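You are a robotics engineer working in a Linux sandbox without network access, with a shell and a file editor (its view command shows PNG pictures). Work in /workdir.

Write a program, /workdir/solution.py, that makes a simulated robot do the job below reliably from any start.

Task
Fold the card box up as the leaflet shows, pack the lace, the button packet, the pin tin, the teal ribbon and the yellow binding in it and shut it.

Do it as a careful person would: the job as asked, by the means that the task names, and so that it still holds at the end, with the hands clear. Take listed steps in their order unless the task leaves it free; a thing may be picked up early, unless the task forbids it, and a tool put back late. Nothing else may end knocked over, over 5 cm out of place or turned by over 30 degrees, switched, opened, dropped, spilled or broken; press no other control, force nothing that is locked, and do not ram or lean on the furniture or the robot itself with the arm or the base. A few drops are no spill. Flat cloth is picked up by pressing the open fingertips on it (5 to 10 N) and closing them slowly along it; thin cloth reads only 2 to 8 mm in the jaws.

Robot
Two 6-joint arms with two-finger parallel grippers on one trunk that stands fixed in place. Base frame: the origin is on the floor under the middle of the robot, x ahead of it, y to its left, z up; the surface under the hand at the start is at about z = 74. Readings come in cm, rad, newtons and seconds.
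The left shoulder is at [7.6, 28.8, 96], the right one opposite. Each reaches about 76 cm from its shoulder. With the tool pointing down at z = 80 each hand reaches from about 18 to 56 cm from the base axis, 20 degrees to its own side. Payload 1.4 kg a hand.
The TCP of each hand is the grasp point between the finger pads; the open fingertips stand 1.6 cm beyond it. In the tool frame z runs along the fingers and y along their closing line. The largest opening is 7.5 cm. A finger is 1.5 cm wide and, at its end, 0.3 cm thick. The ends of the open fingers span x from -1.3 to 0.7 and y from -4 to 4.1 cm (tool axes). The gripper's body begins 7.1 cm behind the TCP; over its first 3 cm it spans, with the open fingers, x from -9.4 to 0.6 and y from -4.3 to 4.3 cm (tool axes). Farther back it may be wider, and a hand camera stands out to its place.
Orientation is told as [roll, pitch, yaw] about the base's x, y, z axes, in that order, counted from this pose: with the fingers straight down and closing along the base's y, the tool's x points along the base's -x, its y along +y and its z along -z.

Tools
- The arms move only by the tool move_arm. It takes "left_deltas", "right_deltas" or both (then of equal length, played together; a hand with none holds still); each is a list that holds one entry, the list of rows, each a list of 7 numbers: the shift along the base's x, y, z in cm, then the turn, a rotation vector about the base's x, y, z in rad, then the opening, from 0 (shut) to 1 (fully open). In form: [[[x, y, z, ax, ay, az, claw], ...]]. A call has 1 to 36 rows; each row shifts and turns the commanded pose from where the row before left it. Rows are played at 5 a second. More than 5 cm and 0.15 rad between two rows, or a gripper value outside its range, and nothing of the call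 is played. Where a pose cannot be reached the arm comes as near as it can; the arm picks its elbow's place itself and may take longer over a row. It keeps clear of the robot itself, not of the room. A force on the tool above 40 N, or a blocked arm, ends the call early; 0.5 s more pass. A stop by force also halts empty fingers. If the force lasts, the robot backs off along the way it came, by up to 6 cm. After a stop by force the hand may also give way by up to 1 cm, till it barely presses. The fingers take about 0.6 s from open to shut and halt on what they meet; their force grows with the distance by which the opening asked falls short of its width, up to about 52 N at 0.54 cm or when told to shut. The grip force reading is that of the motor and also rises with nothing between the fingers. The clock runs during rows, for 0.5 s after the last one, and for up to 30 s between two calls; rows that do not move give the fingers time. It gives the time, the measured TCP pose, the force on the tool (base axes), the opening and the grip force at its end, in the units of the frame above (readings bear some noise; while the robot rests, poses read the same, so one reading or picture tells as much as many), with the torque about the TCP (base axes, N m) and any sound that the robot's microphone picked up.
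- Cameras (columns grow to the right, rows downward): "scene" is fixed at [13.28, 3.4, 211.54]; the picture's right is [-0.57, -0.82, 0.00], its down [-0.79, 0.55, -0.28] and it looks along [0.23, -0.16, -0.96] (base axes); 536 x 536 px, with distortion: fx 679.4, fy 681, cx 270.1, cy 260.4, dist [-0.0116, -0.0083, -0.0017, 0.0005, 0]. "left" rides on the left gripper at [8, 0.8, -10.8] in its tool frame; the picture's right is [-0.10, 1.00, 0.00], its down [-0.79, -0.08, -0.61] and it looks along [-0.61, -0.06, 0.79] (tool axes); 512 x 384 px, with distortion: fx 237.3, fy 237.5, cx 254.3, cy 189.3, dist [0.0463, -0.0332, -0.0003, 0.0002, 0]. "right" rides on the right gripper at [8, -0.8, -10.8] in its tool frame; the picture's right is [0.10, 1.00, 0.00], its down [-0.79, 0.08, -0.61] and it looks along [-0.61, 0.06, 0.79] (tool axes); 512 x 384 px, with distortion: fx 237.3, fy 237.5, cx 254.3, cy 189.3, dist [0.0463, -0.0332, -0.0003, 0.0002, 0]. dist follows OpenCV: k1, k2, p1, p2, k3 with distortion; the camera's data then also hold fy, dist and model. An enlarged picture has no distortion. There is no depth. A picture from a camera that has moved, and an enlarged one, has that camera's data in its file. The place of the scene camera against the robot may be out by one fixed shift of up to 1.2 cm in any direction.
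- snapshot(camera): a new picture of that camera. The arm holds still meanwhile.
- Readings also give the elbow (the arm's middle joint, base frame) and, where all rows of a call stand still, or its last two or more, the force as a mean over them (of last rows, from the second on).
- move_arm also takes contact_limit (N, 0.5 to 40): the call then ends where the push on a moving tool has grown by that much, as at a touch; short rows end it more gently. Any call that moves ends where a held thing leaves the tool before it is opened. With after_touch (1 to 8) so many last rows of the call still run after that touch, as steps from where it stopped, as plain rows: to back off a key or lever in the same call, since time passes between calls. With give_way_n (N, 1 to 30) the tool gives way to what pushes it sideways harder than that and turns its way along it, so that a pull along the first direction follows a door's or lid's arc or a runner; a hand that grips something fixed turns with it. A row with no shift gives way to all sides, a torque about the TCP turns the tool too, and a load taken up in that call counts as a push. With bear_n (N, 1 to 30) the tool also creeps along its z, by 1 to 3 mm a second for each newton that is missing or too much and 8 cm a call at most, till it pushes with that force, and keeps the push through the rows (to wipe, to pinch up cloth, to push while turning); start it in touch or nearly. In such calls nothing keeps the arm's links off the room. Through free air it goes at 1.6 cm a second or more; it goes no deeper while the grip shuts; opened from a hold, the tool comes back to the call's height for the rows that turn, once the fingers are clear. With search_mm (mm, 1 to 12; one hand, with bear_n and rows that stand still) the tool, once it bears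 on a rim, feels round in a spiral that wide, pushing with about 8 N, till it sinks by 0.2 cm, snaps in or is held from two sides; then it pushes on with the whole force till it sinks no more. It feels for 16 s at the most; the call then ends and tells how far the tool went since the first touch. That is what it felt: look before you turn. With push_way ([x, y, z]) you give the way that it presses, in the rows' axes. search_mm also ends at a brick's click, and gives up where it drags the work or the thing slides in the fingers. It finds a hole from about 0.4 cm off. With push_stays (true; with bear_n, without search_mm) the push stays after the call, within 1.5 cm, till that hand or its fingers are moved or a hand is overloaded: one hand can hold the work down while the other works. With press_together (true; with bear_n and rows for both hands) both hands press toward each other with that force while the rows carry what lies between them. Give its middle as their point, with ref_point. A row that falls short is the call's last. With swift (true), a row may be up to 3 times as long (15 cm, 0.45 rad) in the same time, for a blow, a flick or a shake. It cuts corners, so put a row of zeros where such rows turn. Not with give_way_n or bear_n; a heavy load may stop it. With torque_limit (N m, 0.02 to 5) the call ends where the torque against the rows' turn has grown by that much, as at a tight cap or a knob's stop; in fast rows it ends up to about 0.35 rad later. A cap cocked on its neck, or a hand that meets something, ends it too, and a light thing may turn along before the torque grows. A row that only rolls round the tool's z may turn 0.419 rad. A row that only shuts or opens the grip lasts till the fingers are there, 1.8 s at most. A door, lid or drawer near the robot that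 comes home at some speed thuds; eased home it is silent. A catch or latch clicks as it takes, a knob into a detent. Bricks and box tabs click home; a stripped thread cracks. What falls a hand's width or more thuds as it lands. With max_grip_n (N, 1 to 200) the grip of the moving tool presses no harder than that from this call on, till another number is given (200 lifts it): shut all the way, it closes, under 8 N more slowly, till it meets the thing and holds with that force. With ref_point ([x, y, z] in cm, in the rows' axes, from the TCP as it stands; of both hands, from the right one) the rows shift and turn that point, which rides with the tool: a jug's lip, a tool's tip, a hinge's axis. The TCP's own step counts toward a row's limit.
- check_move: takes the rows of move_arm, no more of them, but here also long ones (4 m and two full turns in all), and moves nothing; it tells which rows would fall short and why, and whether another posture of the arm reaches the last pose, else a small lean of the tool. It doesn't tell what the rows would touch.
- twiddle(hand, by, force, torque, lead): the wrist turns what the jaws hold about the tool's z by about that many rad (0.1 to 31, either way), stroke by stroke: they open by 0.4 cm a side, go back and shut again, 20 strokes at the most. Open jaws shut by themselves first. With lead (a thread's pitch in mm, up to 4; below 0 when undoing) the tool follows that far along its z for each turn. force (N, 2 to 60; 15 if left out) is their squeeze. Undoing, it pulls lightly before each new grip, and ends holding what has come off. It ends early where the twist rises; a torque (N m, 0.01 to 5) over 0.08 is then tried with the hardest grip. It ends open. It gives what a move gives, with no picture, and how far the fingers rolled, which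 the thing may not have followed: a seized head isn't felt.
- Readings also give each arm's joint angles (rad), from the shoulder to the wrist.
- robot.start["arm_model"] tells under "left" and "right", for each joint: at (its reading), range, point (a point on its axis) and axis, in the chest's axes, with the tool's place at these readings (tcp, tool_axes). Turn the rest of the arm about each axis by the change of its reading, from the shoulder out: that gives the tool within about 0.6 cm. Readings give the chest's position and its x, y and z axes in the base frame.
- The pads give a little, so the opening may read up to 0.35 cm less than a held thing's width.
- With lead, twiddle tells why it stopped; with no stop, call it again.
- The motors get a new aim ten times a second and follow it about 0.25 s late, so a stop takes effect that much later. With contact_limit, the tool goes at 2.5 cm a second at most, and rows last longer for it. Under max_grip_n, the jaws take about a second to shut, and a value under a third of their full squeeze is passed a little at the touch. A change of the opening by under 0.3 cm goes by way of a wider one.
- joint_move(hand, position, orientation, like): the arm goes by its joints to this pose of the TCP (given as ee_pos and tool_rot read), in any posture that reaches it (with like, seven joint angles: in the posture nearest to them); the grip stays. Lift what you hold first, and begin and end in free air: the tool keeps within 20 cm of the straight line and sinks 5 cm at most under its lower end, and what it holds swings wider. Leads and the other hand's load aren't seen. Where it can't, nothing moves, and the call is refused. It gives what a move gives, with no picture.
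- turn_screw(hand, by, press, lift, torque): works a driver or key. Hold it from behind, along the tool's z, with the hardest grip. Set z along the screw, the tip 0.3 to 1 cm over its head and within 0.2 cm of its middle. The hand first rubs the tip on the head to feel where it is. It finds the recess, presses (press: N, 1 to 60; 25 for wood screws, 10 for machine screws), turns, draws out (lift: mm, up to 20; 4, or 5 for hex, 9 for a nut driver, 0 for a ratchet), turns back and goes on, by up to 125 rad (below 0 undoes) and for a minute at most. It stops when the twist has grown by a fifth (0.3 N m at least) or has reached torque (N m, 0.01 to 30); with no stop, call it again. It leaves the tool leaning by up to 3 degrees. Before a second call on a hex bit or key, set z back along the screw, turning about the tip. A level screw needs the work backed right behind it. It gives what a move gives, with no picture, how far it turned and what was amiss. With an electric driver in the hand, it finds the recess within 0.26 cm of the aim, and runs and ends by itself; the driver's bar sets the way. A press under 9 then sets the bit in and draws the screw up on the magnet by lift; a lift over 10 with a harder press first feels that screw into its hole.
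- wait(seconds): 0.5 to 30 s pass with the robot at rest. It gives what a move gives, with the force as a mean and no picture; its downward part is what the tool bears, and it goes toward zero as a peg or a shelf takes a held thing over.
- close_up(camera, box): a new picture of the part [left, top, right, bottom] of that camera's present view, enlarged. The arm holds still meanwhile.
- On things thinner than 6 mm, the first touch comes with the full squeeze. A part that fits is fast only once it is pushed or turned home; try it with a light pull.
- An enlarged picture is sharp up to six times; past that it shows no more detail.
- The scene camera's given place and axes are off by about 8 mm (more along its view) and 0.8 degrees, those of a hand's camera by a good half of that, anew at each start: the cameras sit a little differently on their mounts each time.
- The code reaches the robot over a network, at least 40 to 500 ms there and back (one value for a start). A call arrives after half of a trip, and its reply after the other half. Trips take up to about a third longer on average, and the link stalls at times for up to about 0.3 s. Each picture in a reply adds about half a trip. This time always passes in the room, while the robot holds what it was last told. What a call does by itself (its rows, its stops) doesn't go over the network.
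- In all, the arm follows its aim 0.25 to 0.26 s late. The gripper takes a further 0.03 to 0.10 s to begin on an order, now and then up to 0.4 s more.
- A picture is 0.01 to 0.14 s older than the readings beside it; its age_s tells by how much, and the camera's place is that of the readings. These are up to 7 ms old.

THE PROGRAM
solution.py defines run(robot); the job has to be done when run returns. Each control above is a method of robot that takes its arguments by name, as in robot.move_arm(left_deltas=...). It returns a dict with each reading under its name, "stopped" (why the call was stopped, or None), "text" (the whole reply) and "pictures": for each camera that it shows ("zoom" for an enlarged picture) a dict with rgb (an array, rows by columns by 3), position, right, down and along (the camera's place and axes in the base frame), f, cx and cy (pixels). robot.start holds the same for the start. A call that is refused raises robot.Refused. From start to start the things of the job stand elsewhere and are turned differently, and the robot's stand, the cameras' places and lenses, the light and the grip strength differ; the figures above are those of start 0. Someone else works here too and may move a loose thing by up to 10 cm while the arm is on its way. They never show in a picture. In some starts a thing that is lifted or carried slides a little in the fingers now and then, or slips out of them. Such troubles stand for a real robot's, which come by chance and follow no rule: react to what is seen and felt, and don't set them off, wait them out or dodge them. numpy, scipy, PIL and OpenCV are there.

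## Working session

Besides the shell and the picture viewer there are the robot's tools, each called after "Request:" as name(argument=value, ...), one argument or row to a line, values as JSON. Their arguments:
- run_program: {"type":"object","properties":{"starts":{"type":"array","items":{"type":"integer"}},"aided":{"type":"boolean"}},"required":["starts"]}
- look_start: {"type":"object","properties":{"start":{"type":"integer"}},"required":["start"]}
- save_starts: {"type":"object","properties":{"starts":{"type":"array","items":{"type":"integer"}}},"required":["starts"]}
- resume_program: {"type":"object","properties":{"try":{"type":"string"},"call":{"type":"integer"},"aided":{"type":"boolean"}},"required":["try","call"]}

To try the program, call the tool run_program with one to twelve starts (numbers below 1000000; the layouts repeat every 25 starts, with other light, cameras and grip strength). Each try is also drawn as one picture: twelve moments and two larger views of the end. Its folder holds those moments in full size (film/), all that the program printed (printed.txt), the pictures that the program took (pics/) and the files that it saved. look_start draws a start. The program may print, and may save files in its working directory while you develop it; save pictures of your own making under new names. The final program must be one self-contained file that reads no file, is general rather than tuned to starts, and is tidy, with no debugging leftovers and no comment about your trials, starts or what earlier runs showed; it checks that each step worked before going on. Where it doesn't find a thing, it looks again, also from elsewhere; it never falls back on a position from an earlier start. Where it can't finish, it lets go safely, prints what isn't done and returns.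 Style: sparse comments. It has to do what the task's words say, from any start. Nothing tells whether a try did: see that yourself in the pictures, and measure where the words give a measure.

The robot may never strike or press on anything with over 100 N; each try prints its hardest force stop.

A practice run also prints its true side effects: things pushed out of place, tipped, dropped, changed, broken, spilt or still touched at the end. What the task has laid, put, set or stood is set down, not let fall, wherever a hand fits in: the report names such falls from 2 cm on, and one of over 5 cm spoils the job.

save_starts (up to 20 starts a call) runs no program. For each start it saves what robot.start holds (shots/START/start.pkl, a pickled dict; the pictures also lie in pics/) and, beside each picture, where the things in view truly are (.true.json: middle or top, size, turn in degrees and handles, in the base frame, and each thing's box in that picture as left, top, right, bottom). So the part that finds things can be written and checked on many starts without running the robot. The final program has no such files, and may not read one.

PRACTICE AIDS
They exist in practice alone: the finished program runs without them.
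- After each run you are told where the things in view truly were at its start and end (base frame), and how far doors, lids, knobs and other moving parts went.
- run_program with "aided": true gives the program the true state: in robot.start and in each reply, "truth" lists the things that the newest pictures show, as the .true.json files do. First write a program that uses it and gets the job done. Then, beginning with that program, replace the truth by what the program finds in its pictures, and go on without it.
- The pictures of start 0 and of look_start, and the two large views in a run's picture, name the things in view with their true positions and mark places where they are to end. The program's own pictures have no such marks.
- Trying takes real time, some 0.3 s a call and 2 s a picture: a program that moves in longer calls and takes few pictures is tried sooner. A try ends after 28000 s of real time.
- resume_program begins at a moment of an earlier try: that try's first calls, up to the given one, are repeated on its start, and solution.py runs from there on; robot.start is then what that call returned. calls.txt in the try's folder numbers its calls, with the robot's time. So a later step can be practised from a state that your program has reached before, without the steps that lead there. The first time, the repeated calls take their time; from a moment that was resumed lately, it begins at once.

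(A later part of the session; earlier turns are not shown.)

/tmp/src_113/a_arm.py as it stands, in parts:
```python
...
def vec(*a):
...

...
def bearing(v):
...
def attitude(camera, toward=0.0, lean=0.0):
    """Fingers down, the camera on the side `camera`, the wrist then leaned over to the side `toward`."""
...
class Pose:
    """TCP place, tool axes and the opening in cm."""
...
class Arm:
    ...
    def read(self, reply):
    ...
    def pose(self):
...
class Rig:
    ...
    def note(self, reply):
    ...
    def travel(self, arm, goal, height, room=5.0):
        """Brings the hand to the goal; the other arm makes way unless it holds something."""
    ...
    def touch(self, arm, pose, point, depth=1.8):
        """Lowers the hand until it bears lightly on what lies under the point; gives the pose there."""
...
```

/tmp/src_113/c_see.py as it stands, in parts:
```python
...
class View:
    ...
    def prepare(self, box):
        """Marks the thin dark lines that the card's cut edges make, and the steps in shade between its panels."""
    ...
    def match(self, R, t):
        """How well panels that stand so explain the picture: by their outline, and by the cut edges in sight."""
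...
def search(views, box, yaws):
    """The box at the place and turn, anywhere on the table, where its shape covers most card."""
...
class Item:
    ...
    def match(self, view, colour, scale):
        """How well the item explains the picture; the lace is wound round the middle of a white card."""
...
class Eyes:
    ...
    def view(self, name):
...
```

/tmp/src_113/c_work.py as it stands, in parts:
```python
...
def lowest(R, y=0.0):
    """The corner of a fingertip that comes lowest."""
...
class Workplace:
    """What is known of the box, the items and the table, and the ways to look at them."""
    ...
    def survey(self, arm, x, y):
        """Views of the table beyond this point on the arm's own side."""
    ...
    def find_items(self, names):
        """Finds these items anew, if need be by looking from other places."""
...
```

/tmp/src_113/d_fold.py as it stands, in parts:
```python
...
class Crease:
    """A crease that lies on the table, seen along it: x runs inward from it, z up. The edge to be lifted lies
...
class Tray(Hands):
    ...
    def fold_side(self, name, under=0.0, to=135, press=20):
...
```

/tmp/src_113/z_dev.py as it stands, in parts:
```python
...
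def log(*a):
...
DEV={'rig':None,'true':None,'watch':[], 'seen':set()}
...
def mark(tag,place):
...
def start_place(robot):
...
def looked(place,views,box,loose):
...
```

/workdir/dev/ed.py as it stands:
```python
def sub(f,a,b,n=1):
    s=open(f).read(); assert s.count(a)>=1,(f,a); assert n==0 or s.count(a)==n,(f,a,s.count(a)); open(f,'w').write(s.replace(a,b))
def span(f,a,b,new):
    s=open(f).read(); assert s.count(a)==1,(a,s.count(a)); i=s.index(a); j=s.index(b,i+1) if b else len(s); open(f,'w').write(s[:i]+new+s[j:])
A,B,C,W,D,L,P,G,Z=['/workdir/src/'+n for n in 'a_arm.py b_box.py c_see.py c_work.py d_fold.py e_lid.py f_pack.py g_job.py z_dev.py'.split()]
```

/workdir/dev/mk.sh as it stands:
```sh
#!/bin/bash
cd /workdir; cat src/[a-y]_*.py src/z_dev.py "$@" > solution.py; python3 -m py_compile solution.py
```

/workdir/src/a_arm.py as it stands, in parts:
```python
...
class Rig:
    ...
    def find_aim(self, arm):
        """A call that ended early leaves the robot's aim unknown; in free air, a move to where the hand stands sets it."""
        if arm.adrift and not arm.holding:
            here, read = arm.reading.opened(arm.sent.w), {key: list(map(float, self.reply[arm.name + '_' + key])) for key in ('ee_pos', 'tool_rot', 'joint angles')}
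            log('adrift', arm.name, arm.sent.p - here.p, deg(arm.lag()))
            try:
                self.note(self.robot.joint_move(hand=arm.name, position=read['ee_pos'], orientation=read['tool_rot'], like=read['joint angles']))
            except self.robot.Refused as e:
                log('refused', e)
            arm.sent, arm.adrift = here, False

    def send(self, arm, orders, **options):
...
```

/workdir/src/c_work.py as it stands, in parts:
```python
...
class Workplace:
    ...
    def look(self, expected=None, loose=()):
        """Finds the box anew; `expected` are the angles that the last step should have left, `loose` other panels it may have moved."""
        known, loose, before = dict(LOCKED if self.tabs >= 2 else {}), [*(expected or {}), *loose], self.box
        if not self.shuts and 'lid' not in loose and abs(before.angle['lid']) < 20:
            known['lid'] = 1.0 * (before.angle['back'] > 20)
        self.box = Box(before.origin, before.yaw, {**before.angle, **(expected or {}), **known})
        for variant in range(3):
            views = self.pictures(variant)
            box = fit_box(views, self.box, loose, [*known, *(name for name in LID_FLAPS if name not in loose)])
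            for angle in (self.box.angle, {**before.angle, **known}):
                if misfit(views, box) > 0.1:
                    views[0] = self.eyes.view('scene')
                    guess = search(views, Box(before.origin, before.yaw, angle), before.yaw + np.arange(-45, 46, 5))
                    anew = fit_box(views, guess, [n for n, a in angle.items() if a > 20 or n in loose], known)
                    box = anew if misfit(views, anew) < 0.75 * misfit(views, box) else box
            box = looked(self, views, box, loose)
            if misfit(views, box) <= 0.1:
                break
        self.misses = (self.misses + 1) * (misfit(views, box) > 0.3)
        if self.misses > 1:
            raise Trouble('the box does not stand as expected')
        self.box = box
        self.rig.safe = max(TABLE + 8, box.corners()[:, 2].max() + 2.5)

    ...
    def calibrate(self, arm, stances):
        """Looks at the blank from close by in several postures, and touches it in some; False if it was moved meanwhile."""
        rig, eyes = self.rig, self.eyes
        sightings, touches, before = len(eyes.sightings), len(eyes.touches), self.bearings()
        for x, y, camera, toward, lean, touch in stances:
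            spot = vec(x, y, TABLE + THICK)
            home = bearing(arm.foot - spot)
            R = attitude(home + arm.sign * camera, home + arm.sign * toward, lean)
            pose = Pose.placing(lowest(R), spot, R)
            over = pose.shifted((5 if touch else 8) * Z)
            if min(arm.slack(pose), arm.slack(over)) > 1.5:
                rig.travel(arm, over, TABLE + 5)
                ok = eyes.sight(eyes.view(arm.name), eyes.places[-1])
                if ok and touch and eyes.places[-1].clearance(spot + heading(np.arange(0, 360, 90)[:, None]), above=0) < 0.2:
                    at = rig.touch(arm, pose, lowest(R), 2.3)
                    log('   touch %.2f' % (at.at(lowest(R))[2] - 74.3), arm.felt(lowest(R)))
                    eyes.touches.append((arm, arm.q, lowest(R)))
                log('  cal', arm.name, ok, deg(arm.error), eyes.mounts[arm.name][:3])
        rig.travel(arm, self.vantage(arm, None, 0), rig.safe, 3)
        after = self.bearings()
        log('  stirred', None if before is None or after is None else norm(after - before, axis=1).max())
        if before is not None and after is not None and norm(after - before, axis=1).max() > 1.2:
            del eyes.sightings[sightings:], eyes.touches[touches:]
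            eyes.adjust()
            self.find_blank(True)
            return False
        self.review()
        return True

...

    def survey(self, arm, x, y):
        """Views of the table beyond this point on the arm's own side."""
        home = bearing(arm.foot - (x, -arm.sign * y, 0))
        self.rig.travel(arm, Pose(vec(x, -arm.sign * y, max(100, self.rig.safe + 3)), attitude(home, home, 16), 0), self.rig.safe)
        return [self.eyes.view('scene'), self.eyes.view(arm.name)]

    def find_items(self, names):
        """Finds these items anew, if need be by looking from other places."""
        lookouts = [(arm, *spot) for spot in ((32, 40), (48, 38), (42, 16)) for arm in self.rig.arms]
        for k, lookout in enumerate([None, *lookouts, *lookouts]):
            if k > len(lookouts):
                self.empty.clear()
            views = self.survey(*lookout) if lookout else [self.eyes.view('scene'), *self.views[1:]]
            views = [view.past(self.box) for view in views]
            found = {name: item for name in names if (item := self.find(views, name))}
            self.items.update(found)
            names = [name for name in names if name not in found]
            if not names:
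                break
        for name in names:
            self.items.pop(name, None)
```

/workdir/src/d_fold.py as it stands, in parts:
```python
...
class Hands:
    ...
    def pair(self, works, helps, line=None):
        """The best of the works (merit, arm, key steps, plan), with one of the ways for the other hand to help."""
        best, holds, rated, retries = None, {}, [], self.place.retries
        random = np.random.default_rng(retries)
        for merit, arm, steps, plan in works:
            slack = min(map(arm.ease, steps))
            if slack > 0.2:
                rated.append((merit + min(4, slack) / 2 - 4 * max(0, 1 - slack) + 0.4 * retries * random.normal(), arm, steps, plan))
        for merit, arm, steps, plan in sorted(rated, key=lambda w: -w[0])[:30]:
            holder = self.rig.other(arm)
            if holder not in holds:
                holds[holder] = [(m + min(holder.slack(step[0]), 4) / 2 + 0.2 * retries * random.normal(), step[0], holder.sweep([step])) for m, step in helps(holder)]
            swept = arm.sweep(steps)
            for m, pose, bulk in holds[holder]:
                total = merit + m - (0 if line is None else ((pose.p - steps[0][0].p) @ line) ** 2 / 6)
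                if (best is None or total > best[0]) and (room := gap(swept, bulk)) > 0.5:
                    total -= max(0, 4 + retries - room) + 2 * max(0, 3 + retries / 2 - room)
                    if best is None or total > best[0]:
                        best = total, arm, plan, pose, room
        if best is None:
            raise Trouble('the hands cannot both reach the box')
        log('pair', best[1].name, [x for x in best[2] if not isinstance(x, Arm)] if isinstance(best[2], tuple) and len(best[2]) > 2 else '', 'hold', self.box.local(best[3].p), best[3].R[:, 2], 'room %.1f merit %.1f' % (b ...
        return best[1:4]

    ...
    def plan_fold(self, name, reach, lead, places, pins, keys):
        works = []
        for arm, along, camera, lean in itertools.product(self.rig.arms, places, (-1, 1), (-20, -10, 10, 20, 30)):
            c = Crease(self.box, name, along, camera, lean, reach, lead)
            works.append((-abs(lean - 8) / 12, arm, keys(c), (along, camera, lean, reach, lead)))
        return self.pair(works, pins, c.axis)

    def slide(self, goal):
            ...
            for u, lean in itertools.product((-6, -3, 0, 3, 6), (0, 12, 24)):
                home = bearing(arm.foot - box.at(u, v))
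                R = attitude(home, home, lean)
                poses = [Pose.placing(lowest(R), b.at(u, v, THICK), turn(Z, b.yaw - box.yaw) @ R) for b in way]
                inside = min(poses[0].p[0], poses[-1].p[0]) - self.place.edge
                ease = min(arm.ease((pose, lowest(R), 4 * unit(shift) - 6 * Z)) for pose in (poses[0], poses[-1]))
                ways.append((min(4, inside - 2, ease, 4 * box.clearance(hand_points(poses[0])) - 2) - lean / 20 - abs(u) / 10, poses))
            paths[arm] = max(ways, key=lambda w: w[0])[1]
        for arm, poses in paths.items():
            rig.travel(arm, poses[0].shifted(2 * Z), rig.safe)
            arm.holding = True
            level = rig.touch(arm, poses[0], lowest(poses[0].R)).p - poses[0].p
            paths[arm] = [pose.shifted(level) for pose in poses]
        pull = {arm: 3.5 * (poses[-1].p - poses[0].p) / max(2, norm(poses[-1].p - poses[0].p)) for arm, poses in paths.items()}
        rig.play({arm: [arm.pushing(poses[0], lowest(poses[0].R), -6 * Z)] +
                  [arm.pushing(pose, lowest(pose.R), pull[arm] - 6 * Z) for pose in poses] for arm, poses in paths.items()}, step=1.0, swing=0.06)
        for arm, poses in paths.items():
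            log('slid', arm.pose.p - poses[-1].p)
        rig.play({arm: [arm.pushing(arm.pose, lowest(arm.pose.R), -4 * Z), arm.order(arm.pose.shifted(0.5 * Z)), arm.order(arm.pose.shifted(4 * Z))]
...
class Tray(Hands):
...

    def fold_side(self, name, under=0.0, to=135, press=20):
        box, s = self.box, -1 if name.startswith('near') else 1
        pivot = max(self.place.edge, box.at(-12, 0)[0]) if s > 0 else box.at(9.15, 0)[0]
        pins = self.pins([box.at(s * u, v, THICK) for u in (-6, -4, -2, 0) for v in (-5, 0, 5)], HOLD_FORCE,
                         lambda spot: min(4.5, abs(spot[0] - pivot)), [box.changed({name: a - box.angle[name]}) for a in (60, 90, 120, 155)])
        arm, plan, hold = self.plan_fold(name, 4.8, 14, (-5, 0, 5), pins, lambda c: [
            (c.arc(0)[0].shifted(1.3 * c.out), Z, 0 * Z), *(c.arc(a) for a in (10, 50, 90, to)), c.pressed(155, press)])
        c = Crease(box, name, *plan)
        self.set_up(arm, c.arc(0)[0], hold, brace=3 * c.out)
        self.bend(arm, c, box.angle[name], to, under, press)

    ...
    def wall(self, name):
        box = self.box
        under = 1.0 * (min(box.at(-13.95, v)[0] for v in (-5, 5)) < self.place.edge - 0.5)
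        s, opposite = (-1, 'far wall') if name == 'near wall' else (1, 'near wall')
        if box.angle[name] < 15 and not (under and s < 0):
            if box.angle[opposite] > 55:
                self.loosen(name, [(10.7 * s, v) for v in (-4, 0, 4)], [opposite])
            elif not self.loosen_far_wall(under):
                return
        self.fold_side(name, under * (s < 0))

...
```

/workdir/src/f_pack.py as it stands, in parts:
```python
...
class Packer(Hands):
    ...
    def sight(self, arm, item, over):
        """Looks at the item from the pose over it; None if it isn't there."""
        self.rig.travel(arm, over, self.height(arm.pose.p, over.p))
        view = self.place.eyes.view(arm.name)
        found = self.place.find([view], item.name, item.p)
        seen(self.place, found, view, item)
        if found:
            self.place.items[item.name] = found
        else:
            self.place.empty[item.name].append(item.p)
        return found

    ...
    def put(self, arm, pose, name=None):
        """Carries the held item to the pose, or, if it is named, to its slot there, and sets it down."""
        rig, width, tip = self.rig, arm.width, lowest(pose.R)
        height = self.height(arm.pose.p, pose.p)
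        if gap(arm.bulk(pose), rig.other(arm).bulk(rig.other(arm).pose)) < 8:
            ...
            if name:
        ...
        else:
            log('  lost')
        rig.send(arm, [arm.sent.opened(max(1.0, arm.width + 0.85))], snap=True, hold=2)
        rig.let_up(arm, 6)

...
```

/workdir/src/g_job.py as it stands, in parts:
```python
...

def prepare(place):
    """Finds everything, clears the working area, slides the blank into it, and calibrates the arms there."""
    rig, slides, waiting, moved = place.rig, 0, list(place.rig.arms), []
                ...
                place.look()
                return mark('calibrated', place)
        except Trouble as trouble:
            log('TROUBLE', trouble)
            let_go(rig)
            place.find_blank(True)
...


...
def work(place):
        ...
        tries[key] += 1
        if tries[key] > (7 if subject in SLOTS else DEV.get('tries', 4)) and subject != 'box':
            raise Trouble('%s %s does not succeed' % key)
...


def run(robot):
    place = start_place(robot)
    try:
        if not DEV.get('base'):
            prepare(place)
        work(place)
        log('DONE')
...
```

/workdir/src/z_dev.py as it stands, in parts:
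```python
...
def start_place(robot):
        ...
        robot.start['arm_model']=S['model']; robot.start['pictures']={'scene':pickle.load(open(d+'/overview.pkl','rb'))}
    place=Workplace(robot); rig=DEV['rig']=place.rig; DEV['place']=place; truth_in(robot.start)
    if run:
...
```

```bash
cd /workdir; python3 - <<'EOF'
import glob,re
rows=[]
for f in sorted(glob.glob('runs/11[24]_start*/log.txt')):
    L=open(f).read().split('\n'); last=None; pairs=[]
    for l in L:
        if l.startswith('pair'): pairs.append(l)
        m=re.match(r'== wall (near|far) wall .*cpu\d+ \((\S+) \S+ \S+\)(.*)',l)
        if m:
            a=re.search(('nW' if m[1]=='near' else 'fW')+r'(\d+)',m[3])
            rows.append((m[1],re.sub(r'\s+',' ',pairs[-1][5:].split('room')[0]) if pairs else '',a and a[1],m[2],f[5:16]))
        if l.startswith('=='): pairs=[]
for r in sorted(rows): print(*r)
EOF
```

```text
far right [0, -1, -20, 4.8, 14] hold [-6.06 0.52 1.91] [ 0.24 -0.04 -0.97]  86 39.9 112_start22
far right [0, -1, -20, 4.8, 14] hold [-6.07 0.52 1.91] [ 0.24 -0.04 -0.97]  87 39.9 114_start78
far right [0, -1, -20, 4.8, 14] hold [-6.75 0.21 1.8 ] [ 0.28 -0.38 -0.88]  72 40.6 114_start75
far right [0, -1, -20, 4.8, 14] hold [-6.75 0.23 1.8 ] [ 0.28 -0.38 -0.88]  88 40.9 114_start75
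far right [0, -1, -20, 4.8, 14] hold [-6.76 0.19 1.8 ] [ 0.28 -0.38 -0.88]  85 40.5 112_start68
far right [4, -1, 30, -23.1, 0] hold [11.13 4.45 1.9 ] [ 0.06 -0.47 -0.88]  None 39.4 112_start23
far right [4, -1, 30, -23.1, 0] hold [11.13 4.45 1.9 ] [ 0.06 -0.47 -0.88]  None 39.5 114_start73
far right [4, -1, 30, -23.1, 0] hold [11.13 4.46 1.9 ] [ 0.06 -0.47 -0.88]  None 39.5 112_start20
far right [4, -1, 30, -23.1, 0] hold [11.13 4.46 1.9 ] [ 0.06 -0.47 -0.88]  None 39.5 114_start98
far right [4, -1, 30, -23.1, 0] hold [11.14 4.45 1.9 ] [ 0.06 -0.47 -0.88]  None 38.7 114_start74
far right [4, -1, 30, -23.1, 0] hold [11.16 4.44 1.9 ] [ 0.06 -0.47 -0.88]  None 39.5 112_start47
far right [5, -1, -10, 4.8, 14] hold [-6.48 -0.06 1.89] [ 0.14 -0.2 -0.97]  86 38.6 114_start99
far right [5, -1, -10, 4.8, 14] hold [-6.48 -0.06 1.89] [ 0.14 -0.2 -0.97]  86 39.3 112_start24
far right [5, -1, -10, 4.8, 14] hold [-6.48 -0.06 1.89] [ 0.14 -0.2 -0.97]  86 39.7 114_start98
far right [5, -1, -10, 4.8, 14] hold [-6.48 -0.06 1.89] [ 0.14 -0.2 -0.97]  87 39.4 112_start49
far right [5, -1, -10, 4.8, 14] hold [-6.48 -0.06 1.89] [ 0.14 -0.2 -0.97]  89 39.6 112_start48
far right [5, -1, -10, 4.8, 14] hold [-6.49 -0.04 1.89] [ 0.14 -0.2 -0.97]  88 39.6 114_start72
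far right [5, -1, -10, 4.8, 14] hold [-6.49 -0.05 1.89] [ 0.14 -0.2 -0.97]  88 40.0 114_start92
far right [5, -1, -10, 4.8, 14] hold [-6.49 -0.06 1.89] [ 0.14 -0.2 -0.97]  76 39.6 112_start23
far right [5, -1, -10, 4.8, 14] hold [-6.49 -0.06 1.89] [ 0.14 -0.2 -0.97]  86 39.7 114_start73
far right [5, -1, -10, 4.8, 14] hold [-6.75 0.22 1.8 ] [ 0.27 -0.38 -0.88]  87 39.7 112_start47
far right [5, -1, -20, 4.8, 14] hold [-4. 0.78 1.8 ] [ 0.3 -0.36 -0.88]  89 40.8 114_start96
far right [5, -1, -20, 4.8, 14] hold [-6.04 -4.48 1.91] [ 0.24 -0.05 -0.97]  86 39.7 112_start55
far right [5, -1, -20, 4.8, 14] hold [-6.06 -4.48 1.91] [ 0.24 -0.05 -0.97]  86 39.9 114_start70
far right [5, -1, -20, 4.8, 14] hold [-6.45 -4.87 1.92] [ 0.25 -0.4 -0.88]  88 38.4 112_start45
far right [5, -1, -20, 4.8, 14] hold [-6.46 0.12 1.92] [ 0.27 -0.38 -0.88]  85 38.9 114_start74
far right [5, -1, -20, 4.8, 14] hold [-6.48 -0.06 1.89] [ 0.14 -0.2 -0.97]  80 39.7 112_start20
far right [5, -1, -20, 4.8, 14] hold [-6.49 -0.05 1.89] [ 0.14 -0.2 -0.97]  78 40.1 114_start96
far right [5, -1, -20, 4.8, 14] hold [-6.49 -0.05 1.89] [ 0.14 -0.2 -0.97]  80 40.0 112_start46
far right [5, -1, -20, 4.8, 14] hold [-6.49 -0.05 1.89] [ 0.14 -0.2 -0.97]  84 40.4 112_start21
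far right [5, -1, -20, 4.8, 14] hold [-6.49 -0.05 1.89] [ 0.14 -0.2 -0.97]  86 39.9 114_start71
far right [5, -1, -20, 4.8, 14] hold [-6.49 -5.04 1.89] [ 0.13 -0.2 -0.97]  79 39.4 114_start77
near left [0, 1, 30, 4.8, 14] hold [ 0.22 -5.78 1.75] [ 0.14 0.45 -0.88]  90 39.1 114_start74
near left [0, 1, 30, 4.8, 14] hold [ 0.22 -5.78 1.75] [ 0.15 0.45 -0.88]  88 39.5 112_start24
near left [0, 1, 30, 4.8, 14] hold [ 2.2 -5.79 1.75] [ 0.16 0.44 -0.88]  54 39.8 112_start49
near left [0, 1, 30, 4.8, 14] hold [ 2.22 -5.78 1.75] [ 0.16 0.44 -0.88]  82 39.8 112_start49
near left [0, 1, 30, 4.8, 14] hold [ 2.24 -5.78 1.75] [ 0.15 0.45 -0.88]  90 38.5 114_start99
near left [0, 1, 30, 4.8, 14] hold [ 2.6 -5.25 1.86] [-0.2 0.42 -0.88]  92 39.9 114_start72
near left [0, 1, 30, 4.8, 14] hold [ 2.61 -5.23 1.86] [-0.2 0.42 -0.88]  88 40.0 114_start70
near left [0, 1, 30, 4.8, 14] hold [ 2.61 -5.25 1.86] [-0.2 0.42 -0.88]  92 40.1 114_start92
near left [5, 1, 30, 4.8, 14] hold [ 2.62 -0.19 1.86] [-0.25 0.4 -0.88]  91 40.1 112_start22
near left [5, 1, 30, 4.8, 14] hold [ 2.63 -0.18 1.86] [-0.24 0.4 -0.88]  88 40.5 114_start71
near left [5, 1, 30, 4.8, 14] hold [ 2.63 -0.19 1.86] [-0.24 0.4 -0.88]  84 40.7 114_start96
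near left [5, 1, 30, 4.8, 14] hold [ 2.63 -0.19 1.86] [-0.24 0.4 -0.88]  86 40.6 112_start46
near left [5, 1, 30, 4.8, 14] hold [ 2.63 -0.19 1.86] [-0.24 0.4 -0.88]  89 40.9 112_start21
near right [-5, 1, -20, 4.8, 14] hold [2.39 0.4 1.9 ] [-0.02 -0.47 -0.88]  86 40.3 114_start77
near right [-5, 1, -20, 4.8, 14] hold [2.4 0.4 1.9] [-0.01 -0.47 -0.88]  85 39.8 112_start48
near right [-5, 1, -20, 4.8, 14] hold [2.41 0.38 1.9 ] [-0.01 -0.47 -0.88]  86 40.7 112_start68
near right [-5, 1, -20, 4.8, 14] hold [2.41 0.38 1.9 ] [-0.02 -0.47 -0.88]  50 39.7 112_start23
near right [-5, 1, -20, 4.8, 14] hold [2.41 0.38 1.9 ] [-0.02 -0.47 -0.88]  88 40.0 114_start73
near right [-5, 1, -20, 4.8, 14] hold [2.41 0.39 1.9 ] [-0.01 -0.47 -0.88]  74 39.9 114_start98
near right [-5, 1, -20, 4.8, 14] hold [2.41 0.39 1.9 ] [-0.01 -0.47 -0.88]  78 39.9 114_start98
near right [-5, 1, -20, 4.8, 14] hold [2.41 0.39 1.9 ] [-0.01 -0.47 -0.88]  88 40.1 112_start20
near right [-5, 1, -20, 4.8, 14] hold [2.41 0.39 1.9 ] [-0.01 -0.47 -0.88]  89 40.4 114_start78
near right [-5, 1, -20, 4.8, 14] hold [2.41 0.39 1.9 ] [-0.02 -0.47 -0.88]  52 39.9 114_start98
near right [-5, 1, -20, 4.8, 14] hold [2.41 0.39 1.9 ] [-0.02 -0.47 -0.88]  70 39.8 112_start23
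near right [-5, 1, -20, 4.8, 14] hold [2.41 0.39 1.9 ] [-0.02 -0.47 -0.88]  88 38.8 112_start45
near right [-5, 1, -20, 4.8, 14] hold [2.41 0.39 1.9 ] [-0.02 -0.47 -0.88]  89 40.2 112_start55
near right [-5, 1, -20, 4.8, 14] hold [2.43 0.36 1.9 ] [-0.01 -0.47 -0.88]  85 41.4 114_start75
near right [-5, 1, -20, 4.8, 14] hold [2.43 0.36 1.9 ] [-0.02 -0.47 -0.88]  85 40.2 112_start47
```

```bash
cd /workdir; cat > /tmp/e1.py <<'EOF'
import sys; sys.path.insert(0,'dev')
from ed import *
span(W,'''    def survey(self, arm, x, y):''','''    def find_items(self, names):''','''    def survey(self, arm, x, y, sideways=0):
        """Views of the table from over this point on the arm's own side: ahead, outward (1) or inward (-1)."""
        home = bearing(arm.foot - (x, -arm.sign * y, 0))
        R = attitude(home - 90 * arm.sign * sideways, home, 16 * (sideways == 0))
        self.rig.travel(arm, Pose(vec(x, -arm.sign * y, max(100, self.rig.safe + 3)), R, 0), self.rig.safe)
        return [self.eyes.view('scene'), self.eyes.view(arm.name)]

''')
sub(W,'''for spot in ((32, 40), (48, 38), (42, 16)) for arm''','''for spot in ((32, 40), (48, 38), (42, 16), (32, 20, 1), (30, 48, -1)) for arm''')
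sub(W,'''            if not names:
                break
        for name in names:
            self.items.pop(name, None)''','''            if not names:
                break''')
sub(P,'''            self.place.empty[item.name].append(item.p)
''','''            self.place.empty[item.name].append(self.place.items.pop(item.name).p)
''')
EOF
python3 /tmp/e1.py; cat dev/cfg_r.py; echo "DEV.update(truth=False,tries=4,run='114_start98',base=287,until='wall near',times=1,snap=())" > dev/cfg_r.py; dev/mk.sh dev/cfg_r.py; python3 -c "import solution"
```

```text
DEV.update(truth=False,tries=4,run='112_start49',base=434,until='raise_front',also=['near wall','far wall'],snap=('over','down','took','tipped'))
```

Request:
resume_program(
  try="114_start98",
  call=287,
  aided=true,
)

```text
start 98: the program ran to its end; ended at 638 s after 57 calls; force stops 0; side effects: none; picture: runs/115_start98/film.png
truly, at the start (base frame, cm): card box middle [44.6, -18.8, 74.1], turned -16.0 degrees; lace middle [54.6, 22.9, 74.9], turned 94.0 degrees; card box inside top [44.6, -18.6, 74.3], turned -16.0 degrees; button packet middle [31.0, 7.5, 74.9], turned -7.0 degrees; pin tin middle [29.3, -43.6, 74.9], turned 85.0 degrees; teal ribbon middle [43.4, -42.1, 74.9], turned -106.0 degrees; yellow binding middle [38.5, -51.0, 74.9], turned 145.0 degrees; card box inner wall middle [40.1, -34.2, 74.1], turned to 0.0 degrees (shut 90.0, open 0.0); card box wall top middle [40.9, -31.6, 74.1], turned to -0.0 degrees (shut 90.0, open 0.0); card box front wall middle [41.7, -29.0, 74.1], turned to -0.0 degrees (shut 90.0, open 0.0); card box left back ear middle [36.4, -5.5, 74.1], turned to 0.0 degrees (shut 90.0, open 0.0); card box left front ear middle [30.5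, -25.9, 74.1], turned to -0.0 degrees (shut 90.0, open 0.0); card box left lid wing middle [40.3, 4.3, 74.1], turned to 0.0 degrees (shut 90.0, open 0.0); card box left side middle [33.5, -15.6, 74.1], turned to 0.0 degrees (shut 90.0, open 0.0); card box right front ear middle [52.7, -32.3, 74.1], turned to -0.0 degrees (shut 90.0, open 0.0); card box back wall middle [47.5, -8.6, 74.1], turned to -0.0 degrees (shut 90.0, open 0.0)
truly, at the end (base frame, cm): card box middle [40.6, -8.1, 74.1], turned 2.0 degrees; lace middle [54.0, 36.1, 74.9], turned -171.0 degrees; card box inside top [40.6, -7.9, 74.3], turned 2.0 degrees; pin tin middle [29.3, -43.6, 74.9], turned 85.0 degrees; teal ribbon middle [43.4, -42.1, 74.9], turned -106.0 degrees; card box inner wall middle [41.0, -24.1, 74.2], turned to -0.0 degrees (shut 90.0, open 0.0); card box wall top middle [40.9, -21.4, 74.2], turned to -0.0 degrees (shut 90.0, open 0.0); card box left front ear middle [30.5, -18.9, 76.5], turned to -20.5 degrees (shut 90.0, open 0.0); card box front wall middle [40.9, -18.7, 74.2], turned to 0.2 degrees (shut 90.0, open 0.0); card box right front ear middle [50.9, -18.5, 76.5], turned to -12.5 degrees (shut 90.0, open 0.0); card box lid flap middle [39.8, 22.1, 74.2], turned to 0.2 degrees (shut 90.0, open 0.0); card box lid middle [40.0, 12.5, 74.2], turned to -0.1 degrees (shut 90.0, open 0.0); card box left lid wing middle [29.5, 12.5, 74.2], turned to 1.4 degrees (shut 90.0, open 0.0); card box left side middle [31.2, -8.4, 76.6], turned to 85.4 degrees (shut 90.0, open 0.0); card box left back ear middle [30.0, 1.9, 76.5], turned to -21.5 degrees (shut 90.0, open 0.0); card box right side middle [50.0, -7.9, 76.6], turned to 84.3 degrees (shut 90.0, open 0.0)
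truly, parts that move: card box inner wall turns from 90 (shut) to 0 (open) degrees: 0 at the start, 0 to 0 on the way, -0 at the end; card box wall top turns from 90 (shut) to 0 (open) degrees: -0 at the start, -0 to -0 on the way, -0 at the end; card box front wall turns from 90 (shut) to 0 (open) degrees: -0 at the start, -0 to 0.4 on the way, 0.2 at the end; card box left back ear turns from 90 (shut) to 0 (open) degrees: 0 at the start, -47 to 0.8 on the way, -21.5 at the end; card box left front ear turns from 90 (shut) to 0 (open) degrees: -0 at the start, -46.6 to -0 on the way, -20.5 at the end; card box left lid wing turns from 90 (shut) to 0 (open) degrees: 0 at the start, 0 to 1.7 on the way, 1.4 at the end; card box left side turns from 90 (shut) to 0 (open) degrees: 0 at the start, 0 to 152.1 on the way, 85.4 at the end; card box right front ear turns from 90 (shut) to 0 (open) degrees: -0 at the start, -28.7 to -0 on the way, -12.5 at the end
Not done: dev halt
```

```bash
cd /workdir; cut -c1-170 runs/115_start98/log.txt; sed -n '318,337p' runs/114_start98/calls.txt | cut -c1-150
```

```text
   look1 mis 0.00 off [-0.62 -0.09] 0.2 
== resumed | call 292 t530 cpu1 (40.3 -8.1 1) fW85 fF-13 fw1
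pair right  hold [-10.7   4.    1.9] [ 0.  0. -1.] room 4.0 merit 6.2
pin l tip [-11.68   4.     0.05] F [  0.3   -0.62 -19.21] w0.00 lag0.10 5.2 (40.3 -8.1 1) nW-0 nF0 nB0
over r tip [ 8.35 -4.55  6.99] F [ 0.57  0.1  -1.32] w4.17 lag0.01 0.4 (40.3 -8.1 1) nW-0 nF0 nB0
down r tip [ 8.7  -4.41  2.9 ] F [ 0.31 -0.01 -0.89] w4.17 lag0.01 0.2 (40.3 -8.1 1) nW0 nF0 nB0
took r tip [ 8.61 -4.97  4.02] F [-0.07  0.14  0.13] w0.35 lag0.04 0.1 (40.3 -8.1 1) nW0 nF0 nB0
tipped r tip [ 6.69 -5.02 13.73] F [-2.76  0.43  1.22] w0.29 lag0.07 1.7 (38.8 -8.2 1 tilt(32, 79.0)) nW32 nF0 nB1
pair right [-5, 1, -20, 4.8, 14] hold [2.41 0.39 1.9 ] [-0.02 -0.47 -0.88] room 3.0 merit 1.3
pin l tip [ 0.99  0.34 -0.09] F [ -1.67  -0.02 -16.85] w0.00 lag0.12 9.9 (40.2 -8.2 0) nW8 nF0 nB1
touch r tip [-15.54  -5.39  -0.01] F [  2.03   9.87 -17.27] w7.49 lag0.04 0.8 (40.2 -8.2 0) nW8 nF0 nB1
slide r tip [-14.17  -5.67   0.06] F [ 7.23  2.98 -5.23] w7.49 lag0.14 5.8 (40.2 -8.2 0) nW7 nF0 nB1
lifted r tip [-14.12  -5.5    1.53] F [ 7.85  2.36 -2.63] w6.60 lag0.17 6.7 (40.3 -8.2 1) nW27 nF0 nB1
  . r tip [-13.62  -5.51   1.77] F [ 7.81  2.93 -3.8 ] w5.43 lag0.17 6.3 (40.5 -8.2 1) nW29 nF0 nB1
  . r tip [-13.43  -5.61   1.93] F [ 7.49  3.39 -3.74] w4.75 lag0.16 6.1 (40.5 -8.1 1) nW30 nF0 nB1
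  . r tip [-13.37  -5.55   2.24] F [ 7.38  3.02 -2.26] w3.67 lag0.17 6.4 (40.6 -8.1 1) nW35 nF0 nB1
  . r tip [-12.7   -5.51   3.07] F [ 8.23  5.03 -5.12] w3.61 lag0.19 6.7 (40.6 -8.1 1) nW48 nF0 nB1
  . r tip [-9.33 -4.91  4.01] F [ 6.26  3.9  -3.91] w3.54 lag0.14 4.8 (40.6 -8.1 1) nW96 nF0 nB1
  . r tip [-7.41 -4.76  3.66] F [ 3.84  1.53 -1.38] w3.55 lag0.08 3.1 (40.6 -8.1 1) nW123 nF0 nB1
  . r tip [-7.07 -4.8   3.36] F [ 3.03  0.9  -2.24] w3.55 lag0.06 2.2 (40.6 -8.1 1) nW129 nF-0 nB0
  . r tip [-6.82 -4.78  3.09] F [ 2.47  0.63 -3.87] w3.54 lag0.04 1.6 (40.6 -8.1 1) nW134 nF-0 nB-0
  . r tip [-6.95 -4.69  3.06] F [ 2.06  0.09 -3.48] w3.52 lag0.04 1.4 (40.6 -8.1 2) nW134 nF-1 nB-0
press r tip [-6.73 -4.82  2.9 ] F [ 4.3   0.06 -6.33] w3.59 lag0.08 2.9 (40.6 -8.1 2) nW137 nF-4 nB-4
press r tip [-6.44 -4.87  2.63] F [  5.55   0.01 -10.11] w3.59 lag0.11 3.7 (40.6 -8.1 2) nW142 nF-13 nB-13
press r tip [-6.29 -4.93  2.33] F [  6.17   0.09 -14.37] w3.59 lag0.16 4.2 (40.6 -8.1 2) nW145 nF-23 nB-23
press r tip [-6.07 -4.97  1.87] F [  5.88  -0.3  -17.6 ] w3.56 lag0.21 4.6 (40.6 -8.1 2) nW152 nF-47 nB-47
   look2 mis 0.00 off [-0.62 -0.09] -0.5 
== wall near wall | call 344 t637 cpu12 (40.6 -8.1 2) nW85 fW84? nF-20 fF-12 nB-22 fB-13? nw1 fw1?
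GIVEN UP dev halt
318 605.7 s move_arm
319 606.8 s move_arm
320 608.1 s move_arm
321 609.6 s move_arm
322 610.7 s move_arm
323 611.8 s move_arm
324 612.9 s move_arm
325 614.2 s move_arm
326 615.3 s move_arm
327 616.2 s move_arm
328 617.9 s move_arm
329 619.0 s move_arm
330 620.0 s move_arm
331 621.3 s move_arm
332 624.0 s move_arm
333 625.3 s move_arm
334 628.0 s move_arm
335 631.5 s move_arm
336 637.0 s move_arm
337 637.2 s close_up
```

```bash
cd /workdir; cat > /tmp/e1.py <<'EOF'
import sys; sys.path.insert(0,'dev')
from ed import *
sub(D,'''        works = []
        for arm, along, camera, lean in itertools.product(self.rig.arms, places, (-1, 1), (-20, -10, 10, 20, 30)):
            c = Crease(self.box, name, along, camera, lean, reach, lead)
            works.append((-abs(lean - 8) / 12, arm, keys(c), (along, camera, lean, reach, lead)))
''','''        works, again = [], name == 'near wall' and self.box.angle[name] > 28  # a wall that sprang back is taken by each arm in turn
        for arm, along, camera, lean in itertools.product(self.rig.arms, places, (-1, 1), (-20, -10, 10, 20, 30)):
            c = Crease(self.box, name, along, camera, lean, reach, lead)
            merit = -abs(lean - 8) / 12 - 1.2 * again * arm.sign * (-1) ** self.place.retries
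            works.append((merit, arm, keys(c), (along, camera, lean, reach, lead)))
''')
sub(D,'''        self.fold_side(name, under * (s < 0))''','''        self.fold_side(name, under * (s < 0), 24 if box.angle[name] > 28 else 20)''')
sub(D,'''def fold_side(self, name, under=0.0, to=135, press=20):''','''def fold_side(self, name, under, press, to=135):''')
EOF
python3 /tmp/e1.py
cat > dev/tidy.py <<'EOF'
import glob,re,sys
s=''.join(open(f).read() for f in sorted(glob.glob('/workdir/src/[a-y]_*.py')))
def sub(a,b):
    global s
    assert s.count(a)==1,(s.count(a),a); s=s.replace(a,b)
sub('''            try:
                self.note(self.robot.joint_move(hand=arm.name, position=read['ee_pos'], orientation=read['tool_rot'], like=read['joint angles']))
            except self.robot.Refused as e:
                log('refused', e)
''','''            with contextlib.suppress(self.robot.Refused):
                self.note(self.robot.joint_move(hand=arm.name, position=read['ee_pos'], orientation=read['tool_rot'], like=read['joint angles']))
''')
sub('''        for arm, poses in paths.items():
            log('slid', arm.pose.p - poses[-1].p)
''','')
sub('''        else:
            log('  lost')
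''','')
sub("return mark('calibrated', place)",'return')
sub("            box = looked(self, views, box, loose)\n",'')
sub("DEV.get('tries', 4)",'4')
sub("start_place(robot)","Workplace(robot)")
sub('''        if not DEV.get('base'):
            prepare(place)
''','''        prepare(place)
''')
sub("                    at = rig.touch(arm, pose, lowest(R), 2.3)\n","                    rig.touch(arm, pose, lowest(R), 2.3)\n")
sub("best = total, arm, plan, pose, room","best = total, arm, plan, pose")
sub("return best[1:4]","return best[1:]")
s=s.replace("except Trouble as trouble:\n            log('TROUBLE', trouble)\n","except Trouble:\n")
s=re.sub(r"(?m)^ *(log|trace|mark|seen)\(.*\n|^ *DEV\[.*\n",'',s)
assert not re.search(r"\b(DEV|looked|trace|mark)\b|[^.]\blog\((?![RG]/)",s),re.findall(r".*(?:\b(?:DEV|looked|trace|mark)\b|[^.]\blog\().*",s)
open(sys.argv[1],'w').write(s)
EOF
python3 dev/tidy.py /tmp/tidy.py && python3 -m pyflakes /tmp/tidy.py; python3 -c "import ast;ast.parse(open('/tmp/tidy.py').read())"; wc /tmp/tidy.py; awk 'length>160' /tmp/tidy.py | wc -l; cat src/b_box.py; sed -n '/^def search/,/^def find_table_edge/p' src/c_see.py
```

```text
  2018  14248 111419 /tmp/tidy.py
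9


TABLE, THICK = 74.0, 0.3


def mirrored(half):
    return half + [(-u, v) for u, v in half[::-1]]


def blank():
    """name: parent, a point on the crease, the way out from it, outline; (u, v) in cm from the base's middle."""
    panels = {
        'base': (None, (0, 0), (1, 0), mirrored([(9.15, -8.15), (9.15, 8.15)])),
        'front': ('base', (0, -8.15), (0, -1), mirrored([(9.2, -12.96), (9.2, -8.15)])),
        'top': ('front', (0, -12.96), (0, -1), mirrored([(8.8, -13.63), (8.8, -12.96)])),
        'inner': ('top', (0, -13.63), (0, -1), mirrored([(3.3, -18.15), (3.55, -18.45), (6.55, -18.45),
                                                         (6.8, -18.15), (8.6, -18.15), (8.8, -13.63)])),
        'back': ('base', (0, 8.15), (0, 1), mirrored([(9.15, 8.15), (9.15, 12.96)])),
        'lid': ('back', (0, 12.96), (0, 1), mirrored([(8.7, 12.96), (8.7, 28.25)])),
        'flap': ('lid', (0, 28.25), (0, 1), mirrored([(8.1, 28.25), (7.05, 32.2)])),
    }
    for name, s in (('near', -1), ('far', 1)):
        def side(points):
            return [(s * u, v) for u, v in points[::s]]
        wall = name + ' wall'
        panels[wall] = ('base', (9.15 * s, 0), (s, 0), side([(9.15, -7.85), (13.95, -7.85), (13.95, 7.85), (9.15, 7.85)]))
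        panels[name + ' front ear'] = (wall, (9.35 * s, -7.83), (0, -1), side(
            [(9.35, -13.75), (12.75, -13.75), (13.75, -11.75), (13.75, -7.83), (9.35, -7.83)]))
        panels[name + ' back ear'] = (wall, (9.35 * s, 7.83), (0, 1), side(
            [(9.35, 7.83), (13.75, 7.83), (13.75, 11.3), (12.75, 13.3), (9.35, 13.3)]))
        panels[name + ' wing'] = ('lid', (8.7 * s, 20.6), (s, 0), side(
            [(8.7, 13.6), (9.4, 13.7), (10.2, 14.2), (11.2, 15.3), (12.0, 16.6), (12.65, 18.0), (12.65, 26.0), (8.7, 27.5)]))
    return panels


PANELS = blank()
OUTLINES = [np.c_[panel[3], np.zeros(len(panel[3]))] for panel in PANELS.values()]
SLABS = [np.vstack([outline - Z * THICK / 2, outline + Z * THICK / 2]) for outline in OUTLINES]
BOUNDS = np.array([(outline.min(0), outline.max(0)) for outline in OUTLINES])


def cut_edges(step=0.5):
    """Points along the blank's cut edges: panel number, place, outward normal, and whether open table lies beside it."""
    found, polygons = [], [outline[:, :2].astype('f4') for outline in OUTLINES]
    for k, outline in enumerate(OUTLINES):
        for a, b in zip(outline, np.roll(outline, -1, 0)):
            normal = np.sign(cv2.contourArea(polygons[k], True)) * unit(np.cross(b - a, Z))
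            n = int(norm(b - a) / step) + 1
            for p in a + (np.arange(n)[:, None] + 0.5) / n * (b - a):
                clear = [all(cv2.pointPolygonTest(other, tuple(p[:2] + d * normal[:2]), False) < 0 for other in polygons) for d in (0.1, 0.3, 0.6, 1)]
                if clear[0]:
                    found.append((k, p, normal, all(clear)))
    return map(np.array, zip(*found))


EDGE_PANEL, EDGE_POINT, EDGE_NORMAL, EDGE_OPEN = cut_edges()


class Box:
    """Where the base lies, and each panel's angle to its parent; the inner wall's is counted from the front wall."""

    def __init__(self, origin, yaw, angle=None, level=TABLE):
        self.origin, self.yaw = vec(*origin[:2], level), yaw
        self.angle = dict(angle or dict.fromkeys(PANELS, 0.0))

    def changed(self, steps):
        """A copy with these amounts added to x, y, z, yaw or the panels' angles."""
        return Box(self.origin + (steps.get('x', 0), steps.get('y', 0), 0), self.yaw + steps.get('yaw', 0),
                   {name: a + steps.get(name, 0) for name, a in self.angle.items()}, self.origin[2] + steps.get('z', 0))

    @property
    def R(self):
        return turn(Z, self.yaw)

    def at(self, u, v, z=0.0):
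        return self.origin + self.R @ (u, v, z)

    def local(self, p):
        return (p - self.origin) @ self.R

    def frames(self):
        """For each panel, R and t that take the flat blank's (u, v, height over the card's middle) to where it is."""
        frames = {'base': (self.R, self.origin + Z * THICK / 2)}
        angle = dict(self.angle, top=min(82, self.angle['inner']), inner=max(0, self.angle['inner'] - 82))
        for name, (parent, hinge, out, _) in PANELS.items():
            if parent:
                (R, t), hinge = frames[parent], vec(*hinge, 0)
                S = R @ turn((out[1], -out[0], 0), angle[name])
                frames[name] = S, t + (R - S) @ hinge
        return frames

    def corners(self):
        return np.vstack([outline @ R.T + t for outline, (R, t) in zip(OUTLINES, self.frames().values())])

    def crease(self, name):
        """A point on the panel's crease, the way the unfolded panel points, and the way it first moves."""
        parent, hinge, out, _ = PANELS[name]
        R, t = self.frames()[parent]
        return R @ (*hinge, 0) + t, R @ (*out, 0), R @ Z

    def clearance(self, points, skip=(), above=1.0, radii=0.0):
        """How far these points, or spheres round them, stay from the panels that reach up this high."""
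        least = 99.0
        for (name, (R, t)), outline, bounds in zip(self.frames().items(), OUTLINES, BOUNDS):
            if name not in skip and (outline @ R[2] + t[2]).max() > TABLE + above:
                p = (points - t) @ R
                least = min(least, (norm(p - np.clip(p, *bounds), axis=-1) - radii).min())
        return least
def search(views, box, yaws):
    """The box at the place and turn, anywhere on the table, where its shape covers most card."""
    plans, best = [view.plan(view.card, THICK) for view in views], (-np.inf, box)
    for yaw in yaws:
        turned, total = Box(box.origin, yaw, box.angle), 0
        for view, plan in zip(views, plans):
            shape = np.zeros((161, 161), 'f4')
            for outline, (R, t) in zip(OUTLINES, turned.frames().values()):
                rays = outline @ R.T + t - view.pose.p
                fill(shape, 80 + 2 * (view.pose.p + rays * (TABLE + THICK - view.pose.p[2]) / rays[:, 2:] - box.origin)[:, 1::-1])
            total = total + cv2.filter2D(plan, -1, shape, borderType=cv2.BORDER_CONSTANT)
        total = np.where(within((22, -38), (66, 30)), total, -np.inf)
        if total.max() > best[0]:
            best = total.max(), Box(PLAN.reshape(-1, 3)[total.argmax()], yaw, box.angle)
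    return best[1]


def fit_box(views, guess, loose=(), fixed=(), moves=()):
    """The box's place and angles that explain the views best; the loose panels may stand at any angle."""
    def score(box):
        R, t = map(np.array, zip(*box.frames().values()))
        doubt = sum(min(4, ((box.angle[name] - a) / (40 if name in loose else 10)) ** 2) for name, a in guess.angle.items())
        sunk = max(0, box.origin[2] - (BOUNDS @ R[:, 2, :, None] + t[:, 2, None, None]).min())
        return sum(view.match(R, t) for view in views) - 0.3 * doubt - 30 * sunk
    for view in views:
        view.prepare(guess)
    placing = [{'x': 0.1}, {'y': 0.1}, {'yaw': 0.3}, {'yaw': 0.3, 'x': 0.05}, *moves]
    loose = [name for name in loose if name not in fixed]
    bending = [{name: 1.5} for name, a in guess.angle.items() if (abs(a) > 3 or name in loose) and name not in fixed]
    bending += [{'back': 1.5, 'lid': -1.9}] * ({'lid': 1.5} in bending)

    def scan(box):
        for name in loose:
            limit = {'inner': 185, 'flap': max(72, guess.angle[name] + 15)}.get(name, 130)
            box = max([box] + [box.changed({name: a - box.angle[name]}) for a in range(-44 if 'ear' in name else -20, int(limit), 6)], key=score)
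        return box
    starts = [guess] if (scanned := scan(guess)) is guess else [guess, scanned]
    return max((climb(score, scan(climb(score, box, placing + bending, (6, 2))), placing + bending, (3, 1, 0.5)) for box in starts), key=score)


def misfit(views, box):
    """The share of the box's outline, in the worst view, that has no card inside it or has card outside it."""
    worst = 0
    for view in views:
        mask = np.zeros(view.card.shape, 'u1')
        for slab, (R, t) in zip(SLABS, box.frames().values()):
            fill(mask, view.project(slab @ R.T + t))
        depth = (cv2.distanceTransform(mask, cv2.DIST_L2, 3) - cv2.distanceTransform(1 - mask, cv2.DIST_L2, 3)) / view.scale(box.origin)
        band = (np.abs(np.abs(depth) - 1.0) < 0.4) & (view.free > 0)
        worst = max(worst, (np.sign(depth) * view.card < -0.5)[band].sum() / max(band.sum(), 40 * view.scale(box.origin) ** 2))
    return worst
def find_table_edge(views):
python3.13: No module named pyflakes
```

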